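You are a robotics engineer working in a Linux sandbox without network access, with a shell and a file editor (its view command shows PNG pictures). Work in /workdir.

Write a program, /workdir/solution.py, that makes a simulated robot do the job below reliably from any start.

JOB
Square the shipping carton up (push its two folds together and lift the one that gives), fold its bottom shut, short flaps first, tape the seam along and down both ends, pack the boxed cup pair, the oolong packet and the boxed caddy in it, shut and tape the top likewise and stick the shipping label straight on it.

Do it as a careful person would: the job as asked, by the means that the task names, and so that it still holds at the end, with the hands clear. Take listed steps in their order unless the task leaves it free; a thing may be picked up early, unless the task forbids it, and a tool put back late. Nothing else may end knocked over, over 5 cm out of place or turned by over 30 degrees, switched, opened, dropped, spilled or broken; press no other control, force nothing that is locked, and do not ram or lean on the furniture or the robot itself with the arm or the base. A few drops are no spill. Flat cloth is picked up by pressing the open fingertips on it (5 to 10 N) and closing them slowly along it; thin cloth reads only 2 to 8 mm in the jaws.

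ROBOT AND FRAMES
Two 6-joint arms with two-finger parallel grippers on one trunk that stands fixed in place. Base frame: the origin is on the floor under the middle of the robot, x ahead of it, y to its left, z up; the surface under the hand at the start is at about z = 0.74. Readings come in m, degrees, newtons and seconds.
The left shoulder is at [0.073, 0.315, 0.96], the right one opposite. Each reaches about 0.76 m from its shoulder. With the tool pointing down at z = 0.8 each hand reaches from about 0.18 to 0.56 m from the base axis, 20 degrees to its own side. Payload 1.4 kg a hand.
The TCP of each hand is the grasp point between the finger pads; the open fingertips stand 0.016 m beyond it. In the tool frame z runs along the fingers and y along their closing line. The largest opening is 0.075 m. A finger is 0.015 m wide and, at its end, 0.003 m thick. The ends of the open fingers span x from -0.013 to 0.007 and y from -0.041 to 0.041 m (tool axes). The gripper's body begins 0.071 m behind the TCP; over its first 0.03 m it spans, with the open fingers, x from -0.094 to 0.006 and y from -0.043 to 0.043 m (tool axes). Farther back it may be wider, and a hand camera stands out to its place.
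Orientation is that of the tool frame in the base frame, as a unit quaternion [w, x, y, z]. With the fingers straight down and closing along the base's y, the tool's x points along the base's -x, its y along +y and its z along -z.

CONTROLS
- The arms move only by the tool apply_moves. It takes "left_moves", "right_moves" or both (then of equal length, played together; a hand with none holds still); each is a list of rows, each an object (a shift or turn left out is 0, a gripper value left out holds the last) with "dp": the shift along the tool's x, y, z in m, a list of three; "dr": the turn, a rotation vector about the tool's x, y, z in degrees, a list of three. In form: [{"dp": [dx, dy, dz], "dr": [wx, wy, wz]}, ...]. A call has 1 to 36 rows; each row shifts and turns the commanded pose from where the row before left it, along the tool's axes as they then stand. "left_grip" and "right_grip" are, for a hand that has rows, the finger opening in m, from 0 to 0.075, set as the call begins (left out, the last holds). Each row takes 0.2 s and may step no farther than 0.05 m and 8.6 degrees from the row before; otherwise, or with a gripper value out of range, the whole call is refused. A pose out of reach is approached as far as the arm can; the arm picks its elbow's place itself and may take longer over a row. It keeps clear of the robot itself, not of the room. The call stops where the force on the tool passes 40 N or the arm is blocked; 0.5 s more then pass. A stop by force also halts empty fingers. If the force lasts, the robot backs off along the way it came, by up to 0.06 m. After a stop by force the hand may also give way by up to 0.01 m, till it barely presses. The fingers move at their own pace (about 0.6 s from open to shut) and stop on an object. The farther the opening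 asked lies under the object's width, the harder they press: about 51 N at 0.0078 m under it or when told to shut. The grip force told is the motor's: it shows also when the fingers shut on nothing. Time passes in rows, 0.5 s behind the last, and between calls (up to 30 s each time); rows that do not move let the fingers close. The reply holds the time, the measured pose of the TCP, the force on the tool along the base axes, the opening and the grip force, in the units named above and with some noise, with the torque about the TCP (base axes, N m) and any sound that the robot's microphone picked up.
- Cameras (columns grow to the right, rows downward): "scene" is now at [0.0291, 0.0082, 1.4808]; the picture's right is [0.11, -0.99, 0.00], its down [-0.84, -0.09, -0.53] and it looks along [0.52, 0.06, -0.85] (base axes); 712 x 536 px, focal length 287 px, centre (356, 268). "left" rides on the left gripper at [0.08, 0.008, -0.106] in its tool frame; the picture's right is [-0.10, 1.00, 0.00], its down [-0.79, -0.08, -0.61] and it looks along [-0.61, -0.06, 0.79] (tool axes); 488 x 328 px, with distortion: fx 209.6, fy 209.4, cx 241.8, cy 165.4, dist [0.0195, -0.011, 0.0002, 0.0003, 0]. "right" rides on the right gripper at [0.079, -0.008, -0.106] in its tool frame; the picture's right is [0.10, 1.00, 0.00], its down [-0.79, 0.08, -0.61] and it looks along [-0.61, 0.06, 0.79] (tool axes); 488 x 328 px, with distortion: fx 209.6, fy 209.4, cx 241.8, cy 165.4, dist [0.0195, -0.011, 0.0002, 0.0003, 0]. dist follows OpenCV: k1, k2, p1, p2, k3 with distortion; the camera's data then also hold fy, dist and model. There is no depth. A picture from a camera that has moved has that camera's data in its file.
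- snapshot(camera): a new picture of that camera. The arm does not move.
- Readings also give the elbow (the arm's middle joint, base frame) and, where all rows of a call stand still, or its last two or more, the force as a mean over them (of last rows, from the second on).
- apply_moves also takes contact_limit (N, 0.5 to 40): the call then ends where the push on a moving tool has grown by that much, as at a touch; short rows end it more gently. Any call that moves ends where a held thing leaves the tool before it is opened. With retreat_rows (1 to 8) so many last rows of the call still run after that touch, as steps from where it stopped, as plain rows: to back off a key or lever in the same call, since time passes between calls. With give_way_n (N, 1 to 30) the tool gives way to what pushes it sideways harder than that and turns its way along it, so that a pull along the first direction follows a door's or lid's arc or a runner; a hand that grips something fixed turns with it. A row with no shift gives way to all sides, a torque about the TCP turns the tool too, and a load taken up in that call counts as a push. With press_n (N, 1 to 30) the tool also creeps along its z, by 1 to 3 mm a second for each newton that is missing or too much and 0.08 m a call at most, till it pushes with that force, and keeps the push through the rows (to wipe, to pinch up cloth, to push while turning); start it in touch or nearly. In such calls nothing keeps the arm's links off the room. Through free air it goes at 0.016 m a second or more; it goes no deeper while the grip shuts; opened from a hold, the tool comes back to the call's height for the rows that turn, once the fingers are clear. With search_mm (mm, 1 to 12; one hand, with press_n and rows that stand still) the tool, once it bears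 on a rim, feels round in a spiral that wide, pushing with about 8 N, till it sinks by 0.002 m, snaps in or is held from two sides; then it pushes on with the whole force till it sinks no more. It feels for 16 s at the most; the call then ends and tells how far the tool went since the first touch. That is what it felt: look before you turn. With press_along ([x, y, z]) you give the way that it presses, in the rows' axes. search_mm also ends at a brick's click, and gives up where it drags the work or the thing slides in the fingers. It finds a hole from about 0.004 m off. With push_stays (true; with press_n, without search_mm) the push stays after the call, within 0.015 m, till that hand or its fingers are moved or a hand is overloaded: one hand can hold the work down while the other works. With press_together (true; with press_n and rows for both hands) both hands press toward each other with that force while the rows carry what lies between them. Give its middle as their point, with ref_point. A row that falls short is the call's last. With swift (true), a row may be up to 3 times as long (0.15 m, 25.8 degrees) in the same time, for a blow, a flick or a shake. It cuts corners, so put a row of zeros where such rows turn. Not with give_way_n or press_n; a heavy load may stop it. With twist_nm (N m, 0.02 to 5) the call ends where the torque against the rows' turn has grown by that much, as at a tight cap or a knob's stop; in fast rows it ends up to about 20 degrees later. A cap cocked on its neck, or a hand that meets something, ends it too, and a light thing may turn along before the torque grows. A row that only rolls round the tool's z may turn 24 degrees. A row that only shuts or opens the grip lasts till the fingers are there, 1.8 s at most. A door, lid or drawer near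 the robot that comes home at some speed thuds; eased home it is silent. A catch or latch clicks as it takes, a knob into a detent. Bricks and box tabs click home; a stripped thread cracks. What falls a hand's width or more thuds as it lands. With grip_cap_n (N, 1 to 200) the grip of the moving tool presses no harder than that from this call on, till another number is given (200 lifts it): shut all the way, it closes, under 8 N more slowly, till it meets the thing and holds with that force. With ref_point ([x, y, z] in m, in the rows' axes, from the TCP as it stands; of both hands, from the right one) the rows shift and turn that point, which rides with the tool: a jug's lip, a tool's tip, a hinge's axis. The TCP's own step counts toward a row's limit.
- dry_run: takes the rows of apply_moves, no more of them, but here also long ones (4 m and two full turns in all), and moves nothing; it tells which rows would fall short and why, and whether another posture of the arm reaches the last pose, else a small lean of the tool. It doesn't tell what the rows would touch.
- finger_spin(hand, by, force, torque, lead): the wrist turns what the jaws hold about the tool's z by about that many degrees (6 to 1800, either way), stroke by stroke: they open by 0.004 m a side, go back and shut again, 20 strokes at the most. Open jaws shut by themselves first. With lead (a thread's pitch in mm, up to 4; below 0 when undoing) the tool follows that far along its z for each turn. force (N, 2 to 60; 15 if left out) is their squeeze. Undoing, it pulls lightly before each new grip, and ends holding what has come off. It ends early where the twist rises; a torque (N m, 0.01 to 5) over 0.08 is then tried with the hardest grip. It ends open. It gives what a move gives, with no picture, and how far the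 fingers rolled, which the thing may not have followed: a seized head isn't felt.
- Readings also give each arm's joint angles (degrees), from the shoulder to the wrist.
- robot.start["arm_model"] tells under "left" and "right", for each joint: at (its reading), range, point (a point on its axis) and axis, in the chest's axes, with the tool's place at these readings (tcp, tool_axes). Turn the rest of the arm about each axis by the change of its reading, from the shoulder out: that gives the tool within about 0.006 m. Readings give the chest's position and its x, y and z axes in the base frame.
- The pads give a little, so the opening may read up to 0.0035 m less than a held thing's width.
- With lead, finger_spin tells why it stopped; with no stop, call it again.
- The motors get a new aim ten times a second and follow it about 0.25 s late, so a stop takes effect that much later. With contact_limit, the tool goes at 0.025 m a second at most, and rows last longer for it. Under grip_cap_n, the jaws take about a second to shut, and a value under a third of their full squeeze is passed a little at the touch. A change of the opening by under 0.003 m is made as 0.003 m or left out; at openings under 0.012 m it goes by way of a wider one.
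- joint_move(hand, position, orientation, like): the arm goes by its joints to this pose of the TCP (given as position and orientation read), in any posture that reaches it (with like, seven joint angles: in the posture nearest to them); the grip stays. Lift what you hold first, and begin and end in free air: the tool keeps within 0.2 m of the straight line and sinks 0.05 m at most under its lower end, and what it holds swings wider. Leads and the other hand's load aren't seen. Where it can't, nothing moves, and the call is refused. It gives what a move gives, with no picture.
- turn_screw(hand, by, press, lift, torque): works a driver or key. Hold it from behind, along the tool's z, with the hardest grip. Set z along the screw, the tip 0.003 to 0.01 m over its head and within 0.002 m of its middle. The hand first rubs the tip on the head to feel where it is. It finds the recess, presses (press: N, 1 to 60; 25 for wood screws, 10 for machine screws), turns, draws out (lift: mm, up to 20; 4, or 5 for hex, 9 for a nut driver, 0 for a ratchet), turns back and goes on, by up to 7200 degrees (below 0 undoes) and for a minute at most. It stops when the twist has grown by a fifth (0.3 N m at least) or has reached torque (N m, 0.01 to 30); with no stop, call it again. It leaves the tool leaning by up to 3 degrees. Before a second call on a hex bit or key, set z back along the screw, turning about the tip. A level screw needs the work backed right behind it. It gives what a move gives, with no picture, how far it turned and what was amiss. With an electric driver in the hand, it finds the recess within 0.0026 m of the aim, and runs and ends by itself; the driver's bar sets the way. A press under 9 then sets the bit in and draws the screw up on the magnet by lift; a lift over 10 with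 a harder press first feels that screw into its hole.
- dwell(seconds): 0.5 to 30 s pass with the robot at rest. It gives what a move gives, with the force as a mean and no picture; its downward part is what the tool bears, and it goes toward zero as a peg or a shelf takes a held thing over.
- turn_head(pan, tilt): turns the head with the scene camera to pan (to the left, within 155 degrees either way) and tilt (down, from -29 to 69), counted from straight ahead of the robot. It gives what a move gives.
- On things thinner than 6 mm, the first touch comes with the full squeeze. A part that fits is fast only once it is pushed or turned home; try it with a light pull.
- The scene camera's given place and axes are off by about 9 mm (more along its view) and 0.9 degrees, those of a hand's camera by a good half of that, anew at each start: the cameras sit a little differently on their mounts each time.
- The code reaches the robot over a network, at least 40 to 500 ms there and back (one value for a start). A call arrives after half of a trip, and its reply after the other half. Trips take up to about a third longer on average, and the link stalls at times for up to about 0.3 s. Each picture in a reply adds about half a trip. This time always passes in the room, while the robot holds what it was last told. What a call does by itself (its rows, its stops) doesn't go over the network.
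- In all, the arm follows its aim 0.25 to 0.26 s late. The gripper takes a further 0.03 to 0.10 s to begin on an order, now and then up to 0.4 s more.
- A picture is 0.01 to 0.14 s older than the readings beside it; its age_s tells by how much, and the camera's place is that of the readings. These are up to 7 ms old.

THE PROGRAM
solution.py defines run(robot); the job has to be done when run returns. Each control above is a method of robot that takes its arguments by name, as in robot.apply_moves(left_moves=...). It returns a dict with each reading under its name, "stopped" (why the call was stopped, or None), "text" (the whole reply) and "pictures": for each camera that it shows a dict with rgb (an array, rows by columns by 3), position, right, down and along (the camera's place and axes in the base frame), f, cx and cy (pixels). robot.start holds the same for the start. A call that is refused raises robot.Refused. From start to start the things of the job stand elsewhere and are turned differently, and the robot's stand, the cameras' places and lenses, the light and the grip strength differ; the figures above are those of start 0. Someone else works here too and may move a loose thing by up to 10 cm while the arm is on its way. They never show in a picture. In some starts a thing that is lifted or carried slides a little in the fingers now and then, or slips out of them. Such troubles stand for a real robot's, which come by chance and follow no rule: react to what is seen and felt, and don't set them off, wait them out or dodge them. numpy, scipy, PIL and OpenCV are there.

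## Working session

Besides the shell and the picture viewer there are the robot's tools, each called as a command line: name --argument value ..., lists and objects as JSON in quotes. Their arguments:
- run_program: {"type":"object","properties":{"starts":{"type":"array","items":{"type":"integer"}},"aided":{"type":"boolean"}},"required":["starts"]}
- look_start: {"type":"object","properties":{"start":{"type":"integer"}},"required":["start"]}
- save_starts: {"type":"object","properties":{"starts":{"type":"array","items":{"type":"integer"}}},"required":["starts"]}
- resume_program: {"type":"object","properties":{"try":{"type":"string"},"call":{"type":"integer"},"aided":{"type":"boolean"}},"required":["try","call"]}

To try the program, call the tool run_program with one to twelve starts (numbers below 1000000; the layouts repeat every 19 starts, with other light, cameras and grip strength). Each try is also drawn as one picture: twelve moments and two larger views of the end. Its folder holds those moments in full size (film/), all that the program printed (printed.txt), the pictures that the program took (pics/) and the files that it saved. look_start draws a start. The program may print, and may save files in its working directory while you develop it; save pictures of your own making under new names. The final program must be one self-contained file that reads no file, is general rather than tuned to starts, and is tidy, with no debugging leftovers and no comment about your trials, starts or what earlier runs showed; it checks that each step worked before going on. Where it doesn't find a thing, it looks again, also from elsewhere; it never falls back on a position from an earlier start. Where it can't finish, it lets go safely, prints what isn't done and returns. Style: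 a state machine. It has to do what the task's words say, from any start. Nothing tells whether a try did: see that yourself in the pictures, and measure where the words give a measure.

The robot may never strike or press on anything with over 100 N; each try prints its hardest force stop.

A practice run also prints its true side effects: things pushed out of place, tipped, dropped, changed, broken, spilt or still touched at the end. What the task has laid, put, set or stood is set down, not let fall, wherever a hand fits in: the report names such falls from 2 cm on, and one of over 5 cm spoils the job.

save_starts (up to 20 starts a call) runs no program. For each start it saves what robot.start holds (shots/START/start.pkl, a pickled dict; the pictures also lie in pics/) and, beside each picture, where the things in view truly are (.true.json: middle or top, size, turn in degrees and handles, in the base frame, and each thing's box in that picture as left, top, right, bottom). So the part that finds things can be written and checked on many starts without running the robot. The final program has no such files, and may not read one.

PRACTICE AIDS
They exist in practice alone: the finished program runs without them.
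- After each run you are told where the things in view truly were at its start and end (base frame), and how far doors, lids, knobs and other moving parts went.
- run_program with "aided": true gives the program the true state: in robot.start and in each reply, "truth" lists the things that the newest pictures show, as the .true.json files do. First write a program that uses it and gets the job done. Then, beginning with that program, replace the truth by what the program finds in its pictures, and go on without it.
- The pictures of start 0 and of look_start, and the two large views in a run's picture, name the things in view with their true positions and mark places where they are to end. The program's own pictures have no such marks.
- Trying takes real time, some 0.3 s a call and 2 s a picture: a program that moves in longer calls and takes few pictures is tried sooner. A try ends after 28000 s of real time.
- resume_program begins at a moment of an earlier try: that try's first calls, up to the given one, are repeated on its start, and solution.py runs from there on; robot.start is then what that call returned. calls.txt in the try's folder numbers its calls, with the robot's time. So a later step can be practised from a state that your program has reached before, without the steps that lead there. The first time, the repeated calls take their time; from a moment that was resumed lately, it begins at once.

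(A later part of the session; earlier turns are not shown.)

run_program --starts '[1024,1025,1026,1027,1028,1029,1030,1031,1032,1033,1034,1035]'

```text
start 1024: the program ran to its end; ended at 1516 s after 852 calls; force stops 0; side effects: none; picture: runs/107_start1024/film.png
truly, at the start (base frame, m): shipping carton middle [0.385, 0.075, 0.742], turned -90.0 degrees; boxed cup pair middle [0.258, 0.332, 0.759], turned 117.0 degrees; shipping carton inside top [0.343, 0.075, 0.813], turned -90.0 degrees; oolong packet middle [0.493, 0.249, 0.757], turned 159.0 degrees; boxed caddy middle [0.468, 0.356, 0.76], turned -118.0 degrees; shipping label middle [0.578, -0.335, 0.815], turned -90.0 degrees; shipping carton back bottom flap middle [0.301, -0.065, 0.751], turned to 0.0 degrees (shut 90.0, open 0.0); shipping carton front bottom flap middle [0.301, 0.075, 0.742], turned to 0.0 degrees (shut 90.0, open 0.0); shipping carton back wall middle [0.385, -0.065, 0.751], turned to 178.0 degrees (shut 90.0, open 0.0); shipping carton left bottom flap middle [0.305, 0.105, 0.748], turned to 0.0 degrees (shut 90.0, open 0.0); shipping carton left wall middle [0.385, 0.105, 0.748], turned to 2.0 degrees (shut 90.0, open 0.0); shipping carton left top flap middle [0.465, 0.105, 0.748], turned to 0.0 degrees (shut 90.0, open 0.0); shipping carton back top flap middle [0.469, -0.065, 0.751], turned to 0.0 degrees (shut 90.0, open 0.0); shipping carton front top flap middle [0.469, 0.075, 0.742], turned to 0.0 degrees (shut 90.0, open 0.0); millstone lid middle [0.295, 0.51, 0.752], turned 90.0 degrees; millstone bowl middle [0.425, 0.524, 0.771], turned -30.0 degrees
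truly, at the end (base frame, m): shipping carton middle [0.478, -0.073, 0.79], turned -85.0 degrees; shipping label middle [0.369, -0.082, 0.84], turned 4.0 degrees; tasting cup middle [0.19, -0.5, 0.754], turned 90.0 degrees; tasting cup middle [0.27, -0.5, 0.754], turned 90.0 degrees; millstone lid middle [0.295, 0.51, 0.752], turned 90.0 degrees; tasting cup middle [0.35, -0.5, 0.754], turned 90.0 degrees; tasting cup middle [0.19, -0.58, 0.754], turned 90.0 degrees; tasting cup middle [0.27, -0.58, 0.754], turned 90.0 degrees; infuser basket middle [0.285, 0.6, 0.758], turned 90.0 degrees; red tape gun middle [0.377, -0.292, 0.769], turned 0.0 degrees; millstone bowl middle [0.425, 0.524, 0.771], turned -30.0 degrees; tasting cup middle [0.35, -0.58, 0.754], turned 90.0 degrees; little teapot middle [0.439, -0.544, 0.765], turned -82.0 degrees; shipping carton right wall middle [0.414, -0.181, 0.79], turned to 89.9 degrees (shut 90.0, open 0.0); shipping carton right top flap middle [0.411, -0.145, 0.834], turned to 89.8 degrees (shut 90.0, open 0.0); shipping carton back top flap middle [0.37, -0.082, 0.838], turned to 90.2 degrees (shut 90.0, open 0.0)
truly, parts that move: shipping carton back bottom flap turns from 90 (shut) to 0 (open) degrees: 0 at the start, -0.4 to 90.3 on the way, 90 at the end; shipping carton front bottom flap turns from 90 (shut) to 0 (open) degrees: 0 at the start, 0 to 90.3 on the way, 90 at the end; shipping carton back wall turns from 90 (shut) to 0 (open) degrees: 178 at the start, 45 to 178 on the way, 90.1 at the end; shipping carton left bottom flap turns from 90 (shut) to 0 (open) degrees: 0 at the start, 0 to 105.5 on the way, 89.7 at the end; shipping carton left wall turns from 90 (shut) to 0 (open) degrees: 2 at the start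, 2 to 135 on the way, 89.9 at the end; shipping carton left top flap turns from 90 (shut) to 0 (open) degrees: 0 at the start, 0 to 101.4 on the way, 89.8 at the end; shipping carton back top flap turns from 90 (shut) to 0 (open) degrees: 0 at the start, 0 to 90.3 on the way, 90.2 at the end; shipping carton front top flap turns from 90 (shut) to 0 (open) degrees: 0 at the start, -3.5 to 90.3 on the way, 90.2 at the end
squaring the carton: what the left hand held has slipped out
the carton is packed, taped and labelled

start 1025: the program ran to its end; ended at 1701 s after 768 calls; force stops 0; side effects: none; picture: runs/107_start1025/film.png
truly, at the start (base frame, m): shipping carton middle [0.379, 0.051, 0.742], turned -82.0 degrees; boxed cup pair middle [0.408, 0.252, 0.759], turned -29.0 degrees; shipping carton inside top [0.337, 0.046, 0.813], turned -82.0 degrees; oolong packet middle [0.519, 0.371, 0.757], turned 176.0 degrees; boxed caddy middle [0.375, 0.407, 0.76], turned -20.0 degrees; shipping label middle [0.578, -0.335, 0.815], turned -90.0 degrees; shipping carton back bottom flap middle [0.314, -0.099, 0.751], turned to 0.0 degrees (shut 90.0, open 0.0); shipping carton front bottom flap middle [0.296, 0.04, 0.742], turned to 0.0 degrees (shut 90.0, open 0.0); shipping carton left bottom flap middle [0.296, 0.07, 0.748], turned to 0.0 degrees (shut 90.0, open 0.0); shipping carton back wall middle [0.398, -0.088, 0.751], turned to 178.0 degrees (shut 90.0, open 0.0); shipping carton left wall middle [0.375, 0.081, 0.748], turned to 2.0 degrees (shut 90.0, open 0.0); shipping carton back top flap middle [0.481, -0.077, 0.751], turned to 0.0 degrees (shut 90.0, open 0.0); shipping carton front top flap middle [0.462, 0.062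, 0.742], turned to 0.0 degrees (shut 90.0, open 0.0); shipping carton left top flap middle [0.455, 0.091, 0.748], turned to 0.0 degrees (shut 90.0, open 0.0); red tape gun middle [0.381, -0.252, 0.769], turned 1.0 degrees; millstone lid middle [0.295, 0.51, 0.752], turned 90.0 degrees
truly, at the end (base frame, m): shipping carton middle [0.471, -0.046, 0.79], turned -85.0 degrees; shipping label middle [0.362, -0.056, 0.84], turned 5.0 degrees; tasting cup middle [0.19, -0.5, 0.754], turned 90.0 degrees; tasting cup middle [0.27, -0.5, 0.754], turned 90.0 degrees; millstone lid middle [0.295, 0.51, 0.752], turned 90.0 degrees; tasting cup middle [0.19, -0.58, 0.754], turned 90.0 degrees; tasting cup middle [0.35, -0.5, 0.754], turned 90.0 degrees; tasting cup middle [0.27, -0.58, 0.754], turned 90.0 degrees; infuser basket middle [0.285, 0.6, 0.758], turned 90.0 degrees; millstone bowl middle [0.425, 0.524, 0.771], turned -30.0 degrees; tasting cup middle [0.35, -0.58, 0.754], turned 90.0 degrees; red tape gun middle [0.384, -0.252, 0.769], turned 0.0 degrees; little teapot middle [0.439, -0.544, 0.765], turned -82.0 degrees; shipping carton right wall middle [0.408, -0.154, 0.79], turned to 89.9 degrees (shut 90.0, open 0.0); shipping carton right top flap middle [0.405, -0.118, 0.834], turned to 89.8 degrees (shut 90.0, open 0.0); parts holder middle [0.285, 0.725, 0.757], turned -90.0 degrees
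truly, parts that move: shipping carton back bottom flap turns from 90 (shut) to 0 (open) degrees: 0 at the start, 0 to 90.3 on the way, 90 at the end; shipping carton front bottom flap turns from 90 (shut) to 0 (open) degrees: 0 at the start, 0 to 90.3 on the way, 90 at the end; shipping carton left bottom flap turns from 90 (shut) to 0 (open) degrees: 0 at the start, 0 to 105.9 on the way, 89.7 at the end; shipping carton back wall turns from 90 (shut) to 0 (open) degrees: 178 at the start, 45 to 178 on the way, 90.1 at the end; shipping carton left wall turns from 90 (shut) to 0 (open) degrees: 2 at the start, 2 to 135 on the way, 89.9 at the end; shipping carton back top flap turns from 90 (shut) to 0 (open) degrees: 0 at the start, 0 to 90.4 on the way, 90.1 at the end; shipping carton front top flap turns from 90 (shut) to 0 (open) degrees: 0 at the start, -4.9 to 90.3 on the way, 90.1 at the end; shipping carton left top flap turns from 90 (shut) to 0 (open) degrees: 0 at the start, 0 to 101.3 on the way, 89.8 at the end
the carton is packed, taped and labelled

start 1026: the program ran to its end; ended at 1471 s after 778 calls; force stops 0; side effects: none; picture: runs/107_start1026/film.png
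truly, at the start (base frame, m): shipping carton middle [0.422, 0.078, 0.742], turned -93.0 degrees; boxed cup pair middle [0.329, 0.247, 0.759], turned 157.0 degrees; shipping carton inside top [0.38, 0.08, 0.813], turned -93.0 degrees; oolong packet middle [0.51, 0.299, 0.757], turned -54.0 degrees; boxed caddy middle [0.57, 0.409, 0.76], turned 164.0 degrees; shipping label middle [0.629, -0.315, 0.815], turned -88.0 degrees; shipping carton back bottom flap middle [0.331, -0.058, 0.751], turned to 0.0 degrees (shut 90.0, open 0.0); shipping carton back wall middle [0.415, -0.062, 0.751], turned to 178.0 degrees (shut 90.0, open 0.0); shipping carton front bottom flap middle [0.338, 0.082, 0.742], turned to 0.0 degrees (shut 90.0, open 0.0); infuser basket middle [0.335, 0.6, 0.758], turned 90.0 degrees; millstone lid middle [0.345, 0.51, 0.752], turned 90.0 degrees; shipping carton left bottom flap middle [0.343, 0.112, 0.748], turned to 0.0 degrees (shut 90.0, open 0.0); crank handle middle [0.335, 0.679, 0.77], turned 90.0 degrees; shipping carton left wall middle [0.423, 0.108, 0.748], turned to 2.0 degrees (shut 90.0, open 0.0); shipping carton back top flap middle [0.499, -0.066, 0.751], turned to 0.0 degrees (shut 90.0, open 0.0); millstone bowl middle [0.475, 0.524, 0.771], turned -30.0 degrees
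truly, at the end (base frame, m): shipping carton middle [0.478, -0.012, 0.79], turned -85.0 degrees; shipping label middle [0.371, -0.023, 0.84], turned 4.0 degrees; tasting cup middle [0.24, -0.5, 0.754], turned 90.0 degrees; tasting cup middle [0.32, -0.5, 0.754], turned 90.0 degrees; tasting cup middle [0.24, -0.58, 0.754], turned 90.0 degrees; millstone lid middle [0.345, 0.51, 0.752], turned 90.0 degrees; tasting cup middle [0.32, -0.58, 0.754], turned 90.0 degrees; tasting cup middle [0.4, -0.5, 0.754], turned 90.0 degrees; infuser basket middle [0.335, 0.6, 0.758], turned 90.0 degrees; red tape gun middle [0.425, -0.276, 0.769], turned 4.0 degrees; tasting cup middle [0.4, -0.58, 0.754], turned 90.0 degrees; millstone bowl middle [0.475, 0.524, 0.771], turned -30.0 degrees; little teapot middle [0.489, -0.543, 0.765], turned -82.0 degrees; shipping carton right wall middle [0.415, -0.12, 0.79], turned to 89.9 degrees (shut 90.0, open 0.0); shipping carton right top flap middle [0.412, -0.085, 0.834], turned to 89.8 degrees (shut 90.0, open 0.0); shipping carton left wall middle [0.397, 0.083, 0.79], turned to 89.9 degrees (shut 90.0, open 0.0)
truly, parts that move: shipping carton back bottom flap turns from 90 (shut) to 0 (open) degrees: 0 at the start, 0 to 90.3 on the way, 90 at the end; shipping carton back wall turns from 90 (shut) to 0 (open) degrees: 178 at the start, 45 to 178 on the way, 90.1 at the end; shipping carton front bottom flap turns from 90 (shut) to 0 (open) degrees: 0 at the start, 0 to 90.3 on the way, 90 at the end; shipping carton left bottom flap turns from 90 (shut) to 0 (open) degrees: 0 at the start, 0 to 105.4 on the way, 89.7 at the end; shipping carton left wall turns from 90 (shut) to 0 (open) degrees: 2 at the start, 2 to 135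 on the way, 89.9 at the end; shipping carton back top flap turns from 90 (shut) to 0 (open) degrees: 0 at the start, 0 to 90.3 on the way, 90 at the end; shipping carton left top flap turns from 90 (shut) to 0 (open) degrees: 0 at the start, 0 to 101.4 on the way, 89.8 at the end; shipping carton front top flap turns from 90 (shut) to 0 (open) degrees: 0 at the start, -5.9 to 90.3 on the way, 90.1 at the end
squaring the carton: the oolong packet is not where it was
the carton is packed, taped and labelled

start 1027: the program ran to its end; ended at 1855 s after 906 calls; force stops 0; side effects: none; picture: runs/107_start1027/film.png
truly, at the start (base frame, m): shipping carton middle [0.427, -0.006, 0.742], turned -76.0 degrees; boxed cup pair middle [0.467, 0.31, 0.759], turned 175.0 degrees; shipping carton inside top [0.386, -0.016, 0.813], turned -76.0 degrees; oolong packet middle [0.515, 0.208, 0.757], turned 43.0 degrees; boxed caddy middle [0.577, 0.317, 0.76], turned 152.0 degrees; infuser basket middle [0.385, 0.55, 0.758], turned 90.0 degrees; shipping carton back bottom flap middle [0.379, -0.162, 0.751], turned to 0.0 degrees (shut 90.0, open 0.0); shipping carton front bottom flap middle [0.346, -0.026, 0.742], turned to 0.0 degrees (shut 90.0, open 0.0); shipping carton left bottom flap middle [0.342, 0.004, 0.748], turned to 0.0 degrees (shut 90.0, open 0.0); millstone lid middle [0.395, 0.46, 0.752], turned 90.0 degrees; crank handle middle [0.385, 0.629, 0.77], turned 90.0 degrees; shipping carton back wall middle [0.461, -0.142, 0.751], turned to 178.0 degrees (shut 90.0, open 0.0); shipping carton left wall middle [0.42, 0.023, 0.748], turned to 2.0 degrees (shut 90.0, open 0.0); parts holder middle [0.385, 0.675, 0.757], turned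 -90.0 degrees; millstone bowl middle [0.525, 0.474, 0.771], turned -30.0 degrees; shipping carton left top flap middle [0.497, 0.042, 0.748], turned to 0.0 degrees (shut 90.0, open 0.0)
truly, at the end (base frame, m): shipping carton middle [0.515, -0.089, 0.79], turned -85.0 degrees; shipping label middle [0.404, -0.098, 0.84], turned 5.0 degrees; tasting cup middle [0.29, -0.55, 0.754], turned 90.0 degrees; millstone lid middle [0.395, 0.46, 0.752], turned 90.0 degrees; tasting cup middle [0.37, -0.55, 0.754], turned 90.0 degrees; infuser basket middle [0.385, 0.55, 0.758], turned 90.0 degrees; tasting cup middle [0.29, -0.63, 0.754], turned 90.0 degrees; tasting cup middle [0.37, -0.63, 0.754], turned 90.0 degrees; tasting cup middle [0.45, -0.55, 0.754], turned 90.0 degrees; red tape gun middle [0.478, -0.34, 0.769], turned -1.0 degrees; shipping carton right top flap middle [0.45, -0.161, 0.834], turned to 89.8 degrees (shut 90.0, open 0.0); shipping carton right wall middle [0.452, -0.197, 0.79], turned to 90.0 degrees (shut 90.0, open 0.0); shipping carton back top flap middle [0.408, -0.098, 0.838], turned to 90.1 degrees (shut 90.0, open 0.0); shipping carton back wall middle [0.372, -0.102, 0.79], turned to 90.0 degrees (shut 90.0, open 0.0); millstone bowl middle [0.525, 0.474, 0.771], turned -30.0 degrees; tasting cup middle [0.45, -0.63, 0.754], turned 90.0 degrees
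truly, parts that move: shipping carton back bottom flap turns from 90 (shut) to 0 (open) degrees: 0 at the start, 0 to 90.3 on the way, 90 at the end; shipping carton front bottom flap turns from 90 (shut) to 0 (open) degrees: 0 at the start, 0 to 90.3 on the way, 90 at the end; shipping carton left bottom flap turns from 90 (shut) to 0 (open) degrees: 0 at the start, 0 to 106.7 on the way, 89.7 at the end; shipping carton back wall turns from 90 (shut) to 0 (open) degrees: 178 at the start, 45 to 178 on the way, 90 at the end; shipping carton left wall turns from 90 (shut) to 0 (open) degrees: 2 at the start, 2 to 135 on the way, 90 at the end; shipping carton left top flap turns from 90 (shut) to 0 (open) degrees: 0 at the start, 0 to 101.3 on the way, 89.8 at the end; shipping carton front top flap turns from 90 (shut) to 0 (open) degrees: 0 at the start, -7.7 to 90.3 on the way, 90.1 at the end; shipping carton back top flap turns from 90 (shut) to 0 (open) degrees: 0 at the start, 0 to 90.4 on the way, 90.1 at the end
squaring the carton: the carton is not square
the carton is packed, taped and labelled

start 1028: the program ran to its end; ended at 1414 s after 789 calls; force stops 0; side effects: none; picture: runs/107_start1028/film.png
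truly, at the start (base frame, m): shipping carton middle [0.451, 0.109, 0.742], turned -90.0 degrees; boxed cup pair middle [0.312, 0.384, 0.759], turned -35.0 degrees; shipping carton inside top [0.408, 0.109, 0.813], turned -90.0 degrees; oolong packet middle [0.453, 0.318, 0.757], turned 132.0 degrees; boxed caddy middle [0.554, 0.417, 0.76], turned -129.0 degrees; shipping label middle [0.628, -0.335, 0.815], turned -90.0 degrees; shipping carton back bottom flap middle [0.366, -0.03, 0.751], turned to 0.0 degrees (shut 90.0, open 0.0); shipping carton back wall middle [0.45, -0.031, 0.751], turned to 178.0 degrees (shut 90.0, open 0.0); shipping carton front bottom flap middle [0.367, 0.109, 0.742], turned to 0.0 degrees (shut 90.0, open 0.0); shipping carton left bottom flap middle [0.371, 0.14, 0.748], turned to 0.0 degrees (shut 90.0, open 0.0); millstone lid middle [0.345, 0.51, 0.752], turned 90.0 degrees; shipping carton left wall middle [0.451, 0.139, 0.748], turned to 2.0 degrees (shut 90.0, open 0.0); millstone bowl middle [0.475, 0.524, 0.771], turned -30.0 degrees; shipping carton back top flap middle [0.534, -0.031, 0.751], turned to 0.0 degrees (shut 90.0, open 0.0); infuser basket middle [0.335, 0.6, 0.758], turned 90.0 degrees; shipping carton left top flap middle [0.531, 0.139, 0.748], turned to 0.0 degrees (shut 90.0, open 0.0)
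truly, at the end (base frame, m): shipping carton middle [0.477, 0.001, 0.79], turned -85.0 degrees; shipping label middle [0.368, -0.009, 0.84], turned 7.0 degrees; tasting cup middle [0.24, -0.5, 0.754], turned 90.0 degrees; tasting cup middle [0.32, -0.5, 0.754], turned 90.0 degrees; millstone lid middle [0.345, 0.51, 0.752], turned 90.0 degrees; tasting cup middle [0.24, -0.58, 0.754], turned 90.0 degrees; tasting cup middle [0.32, -0.58, 0.754], turned 90.0 degrees; infuser basket middle [0.335, 0.6, 0.758], turned 90.0 degrees; tasting cup middle [0.4, -0.5, 0.754], turned 90.0 degrees; red tape gun middle [0.424, -0.288, 0.769], turned -1.0 degrees; tasting cup middle [0.4, -0.58, 0.754], turned 90.0 degrees; millstone bowl middle [0.475, 0.524, 0.771], turned -30.0 degrees; little teapot middle [0.489, -0.544, 0.765], turned -82.0 degrees; shipping carton left wall middle [0.396, 0.096, 0.79], turned to 89.9 degrees (shut 90.0, open 0.0); shipping carton right wall middle [0.415, -0.107, 0.79], turned to 89.9 degrees (shut 90.0, open 0.0); parts holder middle [0.335, 0.725, 0.757], turned -90.0 degrees
truly, parts that move: shipping carton back bottom flap turns from 90 (shut) to 0 (open) degrees: 0 at the start, -1.6 to 90.3 on the way, 90 at the end; shipping carton back wall turns from 90 (shut) to 0 (open) degrees: 178 at the start, 45 to 178 on the way, 90.1 at the end; shipping carton front bottom flap turns from 90 (shut) to 0 (open) degrees: 0 at the start, -0.8 to 90.3 on the way, 90 at the end; shipping carton left bottom flap turns from 90 (shut) to 0 (open) degrees: 0 at the start, 0 to 105.7 on the way, 89.7 at the end; shipping carton left wall turns from 90 (shut) to 0 (open) degrees: 2 at the start, 2 to 135 on the way, 89.9 at the end; shipping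 carton back top flap turns from 90 (shut) to 0 (open) degrees: 0 at the start, 0 to 90.3 on the way, 90.1 at the end; shipping carton left top flap turns from 90 (shut) to 0 (open) degrees: 0 at the start, 0 to 101.3 on the way, 89.8 at the end; shipping carton front top flap turns from 90 (shut) to 0 (open) degrees: 0 at the start, -3.6 to 90.3 on the way, 90.1 at the end
squaring the carton: the carton is not square
the carton is packed, taped and labelled

start 1029: the program ran to its end; ended at 1412 s after 755 calls; force stops 0; side effects: none; picture: runs/107_start1029/film.png
truly, at the start (base frame, m): shipping carton middle [0.331, 0.196, 0.742], turned -63.0 degrees; boxed cup pair middle [0.276, 0.435, 0.759], turned -117.0 degrees; shipping carton inside top [0.294, 0.177, 0.813], turned -63.0 degrees; oolong packet middle [0.476, 0.343, 0.757], turned 88.0 degrees; boxed caddy middle [0.454, 0.524, 0.76], turned -99.0 degrees; shipping label middle [0.583, -0.2, 0.815], turned -94.0 degrees; shipping carton back bottom flap middle [0.319, 0.033, 0.751], turned to 0.0 degrees (shut 90.0, open 0.0); shipping carton front bottom flap middle [0.256, 0.158, 0.742], turned to 0.0 degrees (shut 90.0, open 0.0); shipping carton left bottom flap middle [0.246, 0.187, 0.748], turned to 0.0 degrees (shut 90.0, open 0.0); shipping carton back wall middle [0.394, 0.071, 0.751], turned to 178.0 degrees (shut 90.0, open 0.0); shipping carton left wall middle [0.318, 0.223, 0.748], turned to 2.0 degrees (shut 90.0, open 0.0); millstone lid middle [0.295, 0.61, 0.752], turned 90.0 degrees; shipping carton back top flap middle [0.469, 0.108, 0.751], turned to 0.0 degrees (shut 90.0, open 0.0); infuser basket middle [0.285, 0.7, 0.758], turned 90.0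 degrees; shipping carton front top flap middle [0.406, 0.233, 0.742], turned to 0.0 degrees (shut 90.0, open 0.0); shipping carton left top flap middle [0.389, 0.258, 0.748], turned to 0.0 degrees (shut 90.0, open 0.0)
truly, at the end (base frame, m): shipping carton middle [0.479, 0.059, 0.79], turned -84.0 degrees; shipping label middle [0.369, 0.048, 0.84], turned 6.0 degrees; tasting cup middle [0.19, -0.4, 0.754], turned 90.0 degrees; tasting cup middle [0.19, -0.48, 0.754], turned 90.0 degrees; tasting cup middle [0.27, -0.4, 0.754], turned 90.0 degrees; tasting cup middle [0.27, -0.48, 0.754], turned 90.0 degrees; tasting cup middle [0.35, -0.4, 0.754], turned 90.0 degrees; tasting cup middle [0.35, -0.48, 0.754], turned 90.0 degrees; millstone lid middle [0.295, 0.61, 0.752], turned 90.0 degrees; little teapot middle [0.439, -0.444, 0.765], turned -82.0 degrees; shipping carton left wall middle [0.397, 0.153, 0.79], turned to 89.9 degrees (shut 90.0, open 0.0); shipping carton left top flap middle [0.401, 0.117, 0.834], turned to 89.8 degrees (shut 90.0, open 0.0); millstone bowl middle [0.425, 0.624, 0.771], turned -30.0 degrees; infuser basket middle [0.285, 0.7, 0.758], turned 90.0 degrees; little teapot lid middle [0.445, -0.56, 0.754], turned 90.0 degrees; lined presentation box middle [0.28, -0.7, 0.759], turned -90.0 degrees
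truly, parts that move: shipping carton back bottom flap turns from 90 (shut) to 0 (open) degrees: 0 at the start, 0 to 90.3 on the way, 90 at the end; shipping carton front bottom flap turns from 90 (shut) to 0 (open) degrees: 0 at the start, 0 to 90.3 on the way, 90 at the end; shipping carton left bottom flap turns from 90 (shut) to 0 (open) degrees: 0 at the start, 0 to 105.4 on the way, 89.7 at the end; shipping carton back wall turns from 90 (shut) to 0 (open) degrees: 178 at the start, 45 to 178 on the way, 90.1 at the end; shipping carton left wall turns from 90 (shut) to 0 (open) degrees: 2 at the start, 2 to 135 on the way, 89.9 at the end; shipping carton back top flap turns from 90 (shut) to 0 (open) degrees: 0 at the start, 0 to 90.3 on the way, 90.2 at the end; shipping carton front top flap turns from 90 (shut) to 0 (open) degrees: 0 at the start, -4 to 90.3 on the way, 90.1 at the end; shipping carton left top flap turns from 90 (shut) to 0 (open) degrees: 0 at the start, 0 to 101.3 on the way, 89.8 at the end
the carton is packed, taped and labelled

start 1030: the program ran to its end; ended at 2172 s after 991 calls; force stops 0; side effects: none; picture: runs/107_start1030/film.png
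truly, at the start (base frame, m): shipping carton middle [0.476, 0.105, 0.742], turned -76.0 degrees; boxed cup pair middle [0.46, 0.397, 0.759], turned -154.0 degrees; shipping carton inside top [0.435, 0.095, 0.813], turned -76.0 degrees; oolong packet middle [0.589, 0.274, 0.757], turned 7.0 degrees; boxed caddy middle [0.68, 0.384, 0.76], turned 14.0 degrees; shipping label middle [0.734, -0.338, 0.815], turned -90.0 degrees; shipping carton back bottom flap middle [0.428, -0.05, 0.751], turned to 0.0 degrees (shut 90.0, open 0.0); shipping carton front bottom flap middle [0.395, 0.085, 0.742], turned to 0.0 degrees (shut 90.0, open 0.0); shipping carton left bottom flap middle [0.391, 0.115, 0.748], turned to 0.0 degrees (shut 90.0, open 0.0); shipping carton back wall middle [0.51, -0.03, 0.751], turned to 178.0 degrees (shut 90.0, open 0.0); shipping carton left wall middle [0.469, 0.135, 0.748], turned to 2.0 degrees (shut 90.0, open 0.0); infuser basket middle [0.435, 0.6, 0.758], turned 90.0 degrees; millstone lid middle [0.445, 0.51, 0.752], turned 90.0 degrees; crank handle middle [0.435, 0.679, 0.77], turned 90.0 degrees; shipping carton back top flap middle [0.591, -0.01, 0.751], turned to 0.0 degrees (shut 90.0, open 0.0); shipping carton front top flap middle [0.557, 0.126, 0.742], turned to 0.0 degrees (shut 90.0, open 0.0)
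truly, at the end (base frame, m): shipping carton middle [0.557, -0.017, 0.79], turned -85.0 degrees; shipping label middle [0.452, -0.029, 0.84], turned 4.0 degrees; tasting cup middle [0.34, -0.5, 0.754], turned 90.0 degrees; tasting cup middle [0.34, -0.58, 0.754], turned 90.0 degrees; tasting cup middle [0.42, -0.5, 0.754], turned 90.0 degrees; millstone lid middle [0.445, 0.51, 0.752], turned 90.0 degrees; tasting cup middle [0.42, -0.58, 0.754], turned 90.0 degrees; infuser basket middle [0.435, 0.6, 0.758], turned 90.0 degrees; tasting cup middle [0.5, -0.5, 0.754], turned 90.0 degrees; tasting cup middle [0.5, -0.58, 0.754], turned 90.0 degrees; millstone bowl middle [0.575, 0.524, 0.771], turned -30.0 degrees; red tape gun middle [0.531, -0.243, 0.769], turned 0.0 degrees
truly, parts that move: shipping carton back bottom flap turns from 90 (shut) to 0 (open) degrees: 0 at the start, -0.5 to 90.3 on the way, 90 at the end; shipping carton front bottom flap turns from 90 (shut) to 0 (open) degrees: 0 at the start, 0 to 90.3 on the way, 90 at the end; shipping carton left bottom flap turns from 90 (shut) to 0 (open) degrees: 0 at the start, 0 to 106.4 on the way, 89.7 at the end; shipping carton back wall turns from 90 (shut) to 0 (open) degrees: 178 at the start, 45 to 178 on the way, 90 at the end; shipping carton left wall turns from 90 (shut) to 0 (open) degrees: 2 at the start, 2 to 135 on the way, 90 at the end; shipping carton back top flap turns from 90 (shut) to 0 (open) degrees: 0 at the start, 0 to 90.3 on the way, 90.1 at the end; shipping carton front top flap turns from 90 (shut) to 0 (open) degrees: 0 at the start, -4.7 to 90.3 on the way, 90.1 at the end; shipping carton left top flap turns from 90 (shut) to 0 (open) degrees: 0 at the start, 0 to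 101.3 on the way, 89.8 at the end
squaring the carton: what the left hand held has slipped out
squaring the carton: the boxed cup pair is not where it was
squaring the carton: the carton is not square
the carton is packed, taped and labelled

start 1031: the program ran to its end; ended at 455 s after 202 calls; force stops 0; side effects: none; picture: runs/107_start1031/film.png
truly, at the start (base frame, m): shipping carton middle [0.485, 0.125, 0.742], turned -90.0 degrees; boxed cup pair middle [0.399, 0.315, 0.759], turned -71.0 degrees; shipping carton inside top [0.443, 0.125, 0.813], turned -90.0 degrees; oolong packet middle [0.572, 0.315, 0.757], turned -108.0 degrees; boxed caddy middle [0.662, 0.374, 0.76], turned 99.0 degrees; shipping label middle [0.678, -0.285, 0.815], turned -90.0 degrees; shipping carton back bottom flap middle [0.401, -0.015, 0.751], turned to 0.0 degrees (shut 90.0, open 0.0); shipping carton front bottom flap middle [0.401, 0.125, 0.742], turned to 0.0 degrees (shut 90.0, open 0.0); shipping carton left bottom flap middle [0.405, 0.155, 0.748], turned to 0.0 degrees (shut 90.0, open 0.0); shipping carton back wall middle [0.485, -0.015, 0.751], turned to 178.0 degrees (shut 90.0, open 0.0); millstone lid middle [0.395, 0.56, 0.752], turned 90.0 degrees; infuser basket middle [0.385, 0.65, 0.758], turned 90.0 degrees; shipping carton left wall middle [0.485, 0.155, 0.748], turned to 2.0 degrees (shut 90.0, open 0.0); shipping carton back top flap middle [0.569, -0.015, 0.751], turned to 0.0 degrees (shut 90.0, open 0.0); crank handle middle [0.385, 0.729, 0.77], turned 90.0 degrees; red tape gun middle [0.479, -0.24, 0.769], turned 0.0 degrees
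truly, at the end (base frame, m): boxed cup pair middle [0.534, 0.467, 0.759], turned -90.0 degrees; oolong packet middle [0.576, 0.341, 0.757], turned 120.0 degrees; boxed caddy middle [0.662, 0.374, 0.76], turned 99.0 degrees; shipping label middle [0.678, -0.285, 0.815], turned -90.0 degrees; shipping carton left wall middle [0.301, 0.278, 0.814], turned to 88.9 degrees (shut 90.0, open 0.0); shipping carton left bottom flap middle [0.237, 0.23, 0.814], turned to -0.0 degrees (shut 90.0, open 0.0); shipping carton left top flap middle [0.365, 0.326, 0.814], turned to 1.0 degrees (shut 90.0, open 0.0); shipping carton back wall middle [0.363, 0.196, 0.885], turned to 91.1 degrees (shut 90.0, open 0.0); tasting cup middle [0.29, -0.45, 0.754], turned 90.0 degrees; shipping carton back bottom flap middle [0.297, 0.146, 0.885], turned to 0.0 degrees (shut 90.0, open 0.0); shipping carton back top flap middle [0.43, 0.247, 0.885], turned to 0.0 degrees (shut 90.0, open 0.0); tasting cup middle [0.29, -0.53, 0.754], turned 90.0 degrees; tasting cup middle [0.37, -0.45, 0.754], turned 90.0 degrees; tasting cup middle [0.37, -0.53, 0.754], turned 90.0 degrees; red tape gun middle [0.386, -0.224, 0.769], turned -42.0 degrees; shipping carton front bottom flap middle [0.295, 0.147, 0.742], turned to 1.1 degrees (shut 90.0, open 0.0)
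truly, parts that move: shipping carton back bottom flap turns from 90 (shut) to 0 (open) degrees: 0 at the start, 0 to 0 on the way, 0 at the end; shipping carton front bottom flap turns from 90 (shut) to 0 (open) degrees: 0 at the start, 0 to 1.3 on the way, 1.1 at the end; shipping carton left bottom flap turns from 90 (shut) to 0 (open) degrees: 0 at the start, 0 to 0 on the way, -0 at the end; shipping carton back wall turns from 90 (shut) to 0 (open) degrees: 178 at the start, 45 to 178 on the way, 91.1 at the end; shipping carton left wall turns from 90 (shut) to 0 (open) degrees: 2 at the start, 2 to 135 on the way, 88.9 at the end; shipping carton back top flap turns from 90 (shut) to 0 (open) degrees: 0 at the start, 0 to 0 on the way, 0 at the end; shipping carton left top flap turns from 90 (shut) to 0 (open) degrees: 0 at the start, 0 to 1.8 on the way, 1 at the end; shipping carton front top flap turns from 90 (shut) to 0 (open) degrees: 0 at the start, 0 to 0.6 on the way, 0.6 at the end
squaring the carton: the carton is not square
squaring the carton: the arm was stopped on its way: out of reach
squaring the carton: the arm was stopped on its way: out of reach
squaring the carton: the arm was stopped on its way: out of reach
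not done: squaring the carton, folding the bottom, taping the bottom, packing, folding the top, taping the top, labelling, putting the tape gun back

start 1032: the program ran to its end; ended at 1692 s after 997 calls; force stops 0; side effects: none; picture: runs/107_start1032/film.png
truly, at the start (base frame, m): shipping carton middle [0.329, -0.032, 0.742], turned -94.0 degrees; boxed cup pair middle [0.3, 0.202, 0.759], turned -160.0 degrees; shipping carton inside top [0.287, -0.029, 0.813], turned -94.0 degrees; oolong packet middle [0.421, 0.125, 0.757], turned 171.0 degrees; boxed caddy middle [0.463, 0.236, 0.76], turned 9.0 degrees; shipping label middle [0.581, -0.43, 0.815], turned -91.0 degrees; shipping carton back wall middle [0.318, -0.172, 0.751], turned to 178.0 degrees (shut 90.0, open 0.0); shipping carton back bottom flap middle [0.235, -0.165, 0.751], turned to 0.0 degrees (shut 90.0, open 0.0); shipping carton back top flap middle [0.402, -0.178, 0.751], turned to 0.0 degrees (shut 90.0, open 0.0); shipping carton left wall middle [0.332, -0.002, 0.748], turned to 2.0 degrees (shut 90.0, open 0.0); shipping carton front bottom flap middle [0.246, -0.026, 0.742], turned to 0.0 degrees (shut 90.0, open 0.0); shipping carton left bottom flap middle [0.252, 0.004, 0.748], turned to 0.0 degrees (shut 90.0, open 0.0); shipping carton front top flap middle [0.413, -0.039, 0.742], turned to 0.0 degrees (shut 90.0, open 0.0); shipping carton left top flap middle [0.411, -0.009, 0.748], turned to 0.0 degrees (shut 90.0, open 0.0); carton leaflet middle [0.587, -0.035, 0.886], turned -92.0 degrees; red tape gun middle [0.379, -0.406, 0.769], turned 2.0 degrees
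truly, at the end (base frame, m): shipping carton middle [0.44, -0.106, 0.79], turned -86.0 degrees; shipping label middle [0.334, -0.109, 0.84], turned 3.0 degrees; millstone lid middle [0.295, 0.41, 0.752], turned 90.0 degrees; infuser basket middle [0.285, 0.5, 0.758], turned 90.0 degrees; crank handle middle [0.285, 0.579, 0.77], turned 90.0 degrees; red tape gun middle [0.379, -0.409, 0.769], turned 2.0 degrees; millstone bowl middle [0.425, 0.424, 0.771], turned -30.0 degrees; tasting cup middle [0.19, -0.6, 0.754], turned 90.0 degrees; tasting cup middle [0.27, -0.6, 0.754], turned 90.0 degrees; shipping carton right top flap middle [0.372, -0.177, 0.834], turned to 89.8 degrees (shut 90.0, open 0.0); shipping carton right wall middle [0.375, -0.213, 0.79], turned to 89.9 degrees (shut 90.0, open 0.0); parts holder middle [0.285, 0.625, 0.757], turned -90.0 degrees; tasting cup middle [0.35, -0.6, 0.754], turned 90.0 degrees; shipping carton back top flap middle [0.332, -0.113, 0.838], turned to 90.0 degrees (shut 90.0, open 0.0); shipping carton back wall middle [0.296, -0.116, 0.79], turned to 90.1 degrees (shut 90.0, open 0.0); tasting cup middle [0.19, -0.68, 0.754], turned 90.0 degrees
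truly, parts that move: shipping carton back wall turns from 90 (shut) to 0 (open) degrees: 178 at the start, 45 to 178 on the way, 90.1 at the end; shipping carton back bottom flap turns from 90 (shut) to 0 (open) degrees: 0 at the start, 0 to 90.3 on the way, 90 at the end; shipping carton back top flap turns from 90 (shut) to 0 (open) degrees: 0 at the start, 0 to 90.3 on the way, 90 at the end; shipping carton left wall turns from 90 (shut) to 0 (open) degrees: 2 at the start, 2 to 135 on the way, 89.9 at the end; shipping carton front bottom flap turns from 90 (shut) to 0 (open) degrees: 0 at the start, 0 to 90.4 on the way, 90 at the end; shipping carton left bottom flap turns from 90 (shut) to 0 (open) degrees: 0 at the start, 0 to 105.7 on the way, 89.7 at the end; shipping carton front top flap turns from 90 (shut) to 0 (open) degrees: 0 at the start, -5.7 to 90.3 on the way, 90.1 at the end; shipping carton left top flap turns from 90 (shut) to 0 (open) degrees: 0 at the start, 0 to 101.4 on the way, 89.8 at the end
packing: the boxed caddy is not where it was
the carton is packed, taped and labelled

start 1033: the program ran to its end; ended at 14 s after 10 calls; force stops 0; side effects: none; picture: runs/107_start1033/film.png
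truly, at the start (base frame, m): boxed cup pair middle [0.333, 0.057, 0.759], turned -136.0 degrees; shipping carton inside top [0.292, -0.142, 0.813], turned -153.0 degrees; oolong packet middle [0.437, -0.046, 0.757], turned 150.0 degrees; boxed caddy middle [0.548, -0.096, 0.76], turned 110.0 degrees; shipping label middle [0.13, -0.619, 0.815], turned -134.0 degrees; carton leaflet middle [0.393, -0.412, 0.886], turned -134.0 degrees; shipping carton back top flap middle [0.225, -0.319, 0.751], turned to 0.0 degrees (shut 90.0, open 0.0); shipping carton front top flap middle [0.349, -0.254, 0.742], turned to 0.0 degrees (shut 90.0, open 0.0); shipping carton left top flap middle [0.374, -0.237, 0.748], turned to 0.0 degrees (shut 90.0, open 0.0); shipping carton back wall middle [0.187, -0.244, 0.751], turned to 178.0 degrees (shut 90.0, open 0.0); shipping carton left wall middle [0.338, -0.166, 0.748], turned to 2.0 degrees (shut 90.0, open 0.0); shipping carton back bottom flap middle [0.148, -0.17, 0.751], turned to 0.0 degrees (shut 90.0, open 0.0); shipping carton front bottom flap middle [0.272, -0.105, 0.742], turned to 0.0 degrees (shut 90.0, open 0.0); shipping carton left bottom flap middle [0.301, -0.095, 0.748], turned to 0.0 degrees (shut 90.0, open 0.0); millstone lid middle [0.534, 0.187, 0.752], turned 45.0 degrees; infuser basket middle [0.59, 0.258, 0.758], turned 45.0 degrees
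truly, at the end (base frame, m): boxed cup pair middle [0.333, 0.057, 0.759], turned -136.0 degrees; shipping carton inside top [0.292, -0.142, 0.813], turned -153.0 degrees; oolong packet middle [0.437, -0.046, 0.757], turned 150.0 degrees; boxed caddy middle [0.548, -0.096, 0.76], turned 110.0 degrees; shipping label middle [0.13, -0.619, 0.815], turned -134.0 degrees; carton leaflet middle [0.393, -0.412, 0.886], turned -134.0 degrees; shipping carton back top flap middle [0.225, -0.319, 0.751], turned to 0.0 degrees (shut 90.0, open 0.0); shipping carton front top flap middle [0.349, -0.254, 0.742], turned to 0.0 degrees (shut 90.0, open 0.0); shipping carton left top flap middle [0.374, -0.237, 0.748], turned to 0.0 degrees (shut 90.0, open 0.0); shipping carton back wall middle [0.187, -0.244, 0.751], turned to 178.0 degrees (shut 90.0, open 0.0); shipping carton left wall middle [0.338, -0.166, 0.748], turned to 2.0 degrees (shut 90.0, open 0.0); shipping carton back bottom flap middle [0.148, -0.17, 0.751], turned to 0.0 degrees (shut 90.0, open 0.0); shipping carton left bottom flap middle [0.301, -0.095, 0.748], turned to 0.0 degrees (shut 90.0, open 0.0); shipping carton front bottom flap middle [0.272, -0.105, 0.742], turned to 0.0 degrees (shut 90.0, open 0.0); millstone lid middle [0.534, 0.187, 0.752], turned 45.0 degrees; infuser basket middle [0.59, 0.258, 0.758], turned 45.0 degrees
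truly, parts that move: shipping carton back top flap turns from 90 (shut) to 0 (open) degrees: 0 at the start, 0 to 0 on the way, 0 at the end; shipping carton front top flap turns from 90 (shut) to 0 (open) degrees: 0 at the start, 0 to 0 on the way, 0 at the end; shipping carton left top flap turns from 90 (shut) to 0 (open) degrees: 0 at the start, 0 to 0 on the way, 0 at the end; shipping carton back wall turns from 90 (shut) to 0 (open) degrees: 178 at the start, 178 to 178 on the way, 178 at the end; shipping carton left wall turns from 90 (shut) to 0 (open) degrees: 2 at the start, 2 to 2 on the way, 2 at the end; shipping carton back bottom flap turns from 90 (shut) to 0 (open) degrees: 0 at the start, 0 to 0 on the way, 0 at the end; shipping carton front bottom flap turns from 90 (shut) to 0 (open) degrees: 0 at the start, 0 to 0 on the way, 0 at the end; shipping carton left bottom flap turns from 90 (shut) to 0 (open) degrees: 0 at the start, 0 to 0 on the way, 0 at the end
finding the things: there is no free way for the arm
finding the things: there is no free way for the arm
finding the things: there is no free way for the arm
finding the things: there is no free way for the arm
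not done: finding the things, squaring the carton, folding the bottom, taping the bottom, packing, folding the top, taping the top, labelling, putting the tape gun back

start 1034: the program ran to its end; ended at 1423 s after 826 calls; force stops 0; side effects: none; picture: runs/107_start1034/film.png
truly, at the start (base frame, m): shipping carton middle [0.331, 0.105, 0.742], turned -65.0 degrees; boxed cup pair middle [0.346, 0.405, 0.759], turned -32.0 degrees; shipping carton inside top [0.293, 0.087, 0.813], turned -65.0 degrees; oolong packet middle [0.367, 0.287, 0.757], turned 94.0 degrees; boxed caddy middle [0.265, 0.3, 0.76], turned 158.0 degrees; shipping label middle [0.578, -0.268, 0.815], turned -88.0 degrees; shipping carton back bottom flap middle [0.315, -0.057, 0.751], turned to 0.0 degrees (shut 90.0, open 0.0); shipping carton front bottom flap middle [0.255, 0.07, 0.742], turned to 0.0 degrees (shut 90.0, open 0.0); shipping carton back wall middle [0.39, -0.021, 0.751], turned to 178.0 degrees (shut 90.0, open 0.0); shipping carton left bottom flap middle [0.246, 0.098, 0.748], turned to 0.0 degrees (shut 90.0, open 0.0); shipping carton left wall middle [0.318, 0.133, 0.748], turned to 2.0 degrees (shut 90.0, open 0.0); shipping carton back top flap middle [0.466, 0.015, 0.751], turned to 0.0 degrees (shut 90.0, open 0.0); shipping carton left top flap middle [0.39, 0.167, 0.748], turned to 0.0 degrees (shut 90.0, open 0.0); shipping carton front top flap middle [0.406, 0.141, 0.742], turned to 0.0 degrees (shut 90.0, open 0.0); red tape gun middle [0.379, -0.24, 0.769], turned 0.0 degrees; carton leaflet middle [0.586, 0.202, 0.886], turned -86.0 degrees
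truly, at the end (base frame, m): shipping carton middle [0.47, -0.033, 0.79], turned -84.0 degrees; shipping label middle [0.364, -0.047, 0.84], turned 6.0 degrees; tasting cup middle [0.19, -0.45, 0.754], turned 90.0 degrees; tasting cup middle [0.27, -0.45, 0.754], turned 90.0 degrees; tasting cup middle [0.19, -0.53, 0.754], turned 90.0 degrees; tasting cup middle [0.27, -0.53, 0.754], turned 90.0 degrees; tasting cup middle [0.35, -0.45, 0.754], turned 90.0 degrees; tasting cup middle [0.35, -0.53, 0.754], turned 90.0 degrees; millstone lid middle [0.295, 0.56, 0.752], turned 90.0 degrees; little teapot middle [0.439, -0.493, 0.765], turned -82.0 degrees; red tape gun middle [0.38, -0.24, 0.769], turned 0.0 degrees; millstone bowl middle [0.414, 0.575, 0.771], turned -42.0 degrees; shipping carton right wall middle [0.409, -0.143, 0.79], turned to 89.2 degrees (shut 90.0, open 0.0); shipping carton right top flap middle [0.405, -0.108, 0.834], turned to 89.8 degrees (shut 90.0, open 0.0); little teapot lid middle [0.445, -0.61, 0.754], turned 90.0 degrees; shipping carton back top flap middle [0.362, -0.047, 0.838], turned to 90.1 degrees (shut 90.0, open 0.0)
truly, parts that move: shipping carton back bottom flap turns from 90 (shut) to 0 (open) degrees: 0 at the start, 0 to 90.3 on the way, 90 at the end; shipping carton front bottom flap turns from 90 (shut) to 0 (open) degrees: 0 at the start, 0 to 90.3 on the way, 90 at the end; shipping carton back wall turns from 90 (shut) to 0 (open) degrees: 178 at the start, 45 to 178 on the way, 90.8 at the end; shipping carton left bottom flap turns from 90 (shut) to 0 (open) degrees: 0 at the start, 0 to 105.5 on the way, 89.6 at the end; shipping carton left wall turns from 90 (shut) to 0 (open) degrees: 2 at the start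, 2 to 135 on the way, 89.2 at the end; shipping carton back top flap turns from 90 (shut) to 0 (open) degrees: 0 at the start, 0 to 90.4 on the way, 90.1 at the end; shipping carton left top flap turns from 90 (shut) to 0 (open) degrees: 0 at the start, 0 to 101.4 on the way, 89.8 at the end; shipping carton front top flap turns from 90 (shut) to 0 (open) degrees: 0 at the start, -8.5 to 90.3 on the way, 90.1 at the end
the carton is packed, taped and labelled

start 1035: the program ran to its end; ended at 1530 s after 814 calls; force stops 0; side effects: none; picture: runs/107_start1035/film.png
truly, at the start (base frame, m): shipping carton middle [0.416, -0.018, 0.742], turned -82.0 degrees; boxed cup pair middle [0.382, 0.282, 0.759], turned 160.0 degrees; shipping carton inside top [0.374, -0.023, 0.813], turned -82.0 degrees; oolong packet middle [0.361, 0.173, 0.757], turned 26.0 degrees; boxed caddy middle [0.504, 0.284, 0.76], turned -13.0 degrees; shipping label middle [0.631, -0.425, 0.815], turned -91.0 degrees; shipping carton back bottom flap middle [0.352, -0.168, 0.751], turned to 0.0 degrees (shut 90.0, open 0.0); shipping carton front bottom flap middle [0.333, -0.029, 0.742], turned to 0.0 degrees (shut 90.0, open 0.0); shipping carton back wall middle [0.435, -0.156, 0.751], turned to 178.0 degrees (shut 90.0, open 0.0); shipping carton left bottom flap middle [0.333, 0.001, 0.748], turned to 0.0 degrees (shut 90.0, open 0.0); shipping carton left wall middle [0.412, 0.012, 0.748], turned to 2.0 degrees (shut 90.0, open 0.0); shipping carton left top flap middle [0.491, 0.023, 0.748], turned to 0.0 degrees (shut 90.0, open 0.0); shipping carton back top flap middle [0.518, -0.145, 0.751], turned to 0.0 degrees (shut 90.0, open 0.0); shipping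 carton front top flap middle [0.499, -0.006, 0.742], turned to 0.0 degrees (shut 90.0, open 0.0); millstone lid middle [0.345, 0.41, 0.752], turned 90.0 degrees; red tape gun middle [0.427, -0.36, 0.769], turned 3.0 degrees
truly, at the end (base frame, m): shipping carton middle [0.476, -0.114, 0.79], turned -86.0 degrees; shipping label middle [0.364, -0.115, 0.84], turned 4.0 degrees; millstone lid middle [0.345, 0.41, 0.752], turned 90.0 degrees; infuser basket middle [0.335, 0.5, 0.758], turned 90.0 degrees; tasting cup middle [0.24, -0.6, 0.754], turned 90.0 degrees; red tape gun middle [0.427, -0.363, 0.769], turned 1.0 degrees; tasting cup middle [0.32, -0.6, 0.754], turned 90.0 degrees; shipping carton right top flap middle [0.409, -0.185, 0.834], turned to 89.8 degrees (shut 90.0, open 0.0); shipping carton right wall middle [0.412, -0.221, 0.79], turned to 90.0 degrees (shut 90.0, open 0.0); millstone bowl middle [0.475, 0.424, 0.771], turned -30.0 degrees; parts holder middle [0.335, 0.625, 0.757], turned -90.0 degrees; shipping carton back top flap middle [0.368, -0.122, 0.838], turned to 90.0 degrees (shut 90.0, open 0.0); tasting cup middle [0.4, -0.6, 0.754], turned 90.0 degrees; shipping carton back wall middle [0.333, -0.124, 0.79], turned to 90.0 degrees (shut 90.0, open 0.0); tasting cup middle [0.24, -0.68, 0.754], turned 90.0 degrees; tasting cup middle [0.32, -0.68, 0.754], turned 90.0 degrees
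truly, parts that move: shipping carton back bottom flap turns from 90 (shut) to 0 (open) degrees: 0 at the start, 0 to 90.3 on the way, 90 at the end; shipping carton front bottom flap turns from 90 (shut) to 0 (open) degrees: 0 at the start, 0 to 90.3 on the way, 90 at the end; shipping carton back wall turns from 90 (shut) to 0 (open) degrees: 178 at the start, 45 to 178 on the way, 90 at the end; shipping carton left bottom flap turns from 90 (shut) to 0 (open) degrees: 0 at the start, 0 to 107.1 on the way, 89.7 at the end; shipping carton left wall turns from 90 (shut) to 0 (open) degrees: 2 at the start, 2 to 135 on the way, 90 at the end; shipping carton left top flap turns from 90 (shut) to 0 (open) degrees: 0 at the start, 0 to 101.3 on the way, 89.8 at the end; shipping carton back top flap turns from 90 (shut) to 0 (open) degrees: 0 at the start, 0 to 90.3 on the way, 90 at the end; shipping carton front top flap turns from 90 (shut) to 0 (open) degrees: 0 at the start, -4.8 to 90.3 on the way, 90.1 at the end
the carton is packed, taped and labelled
```

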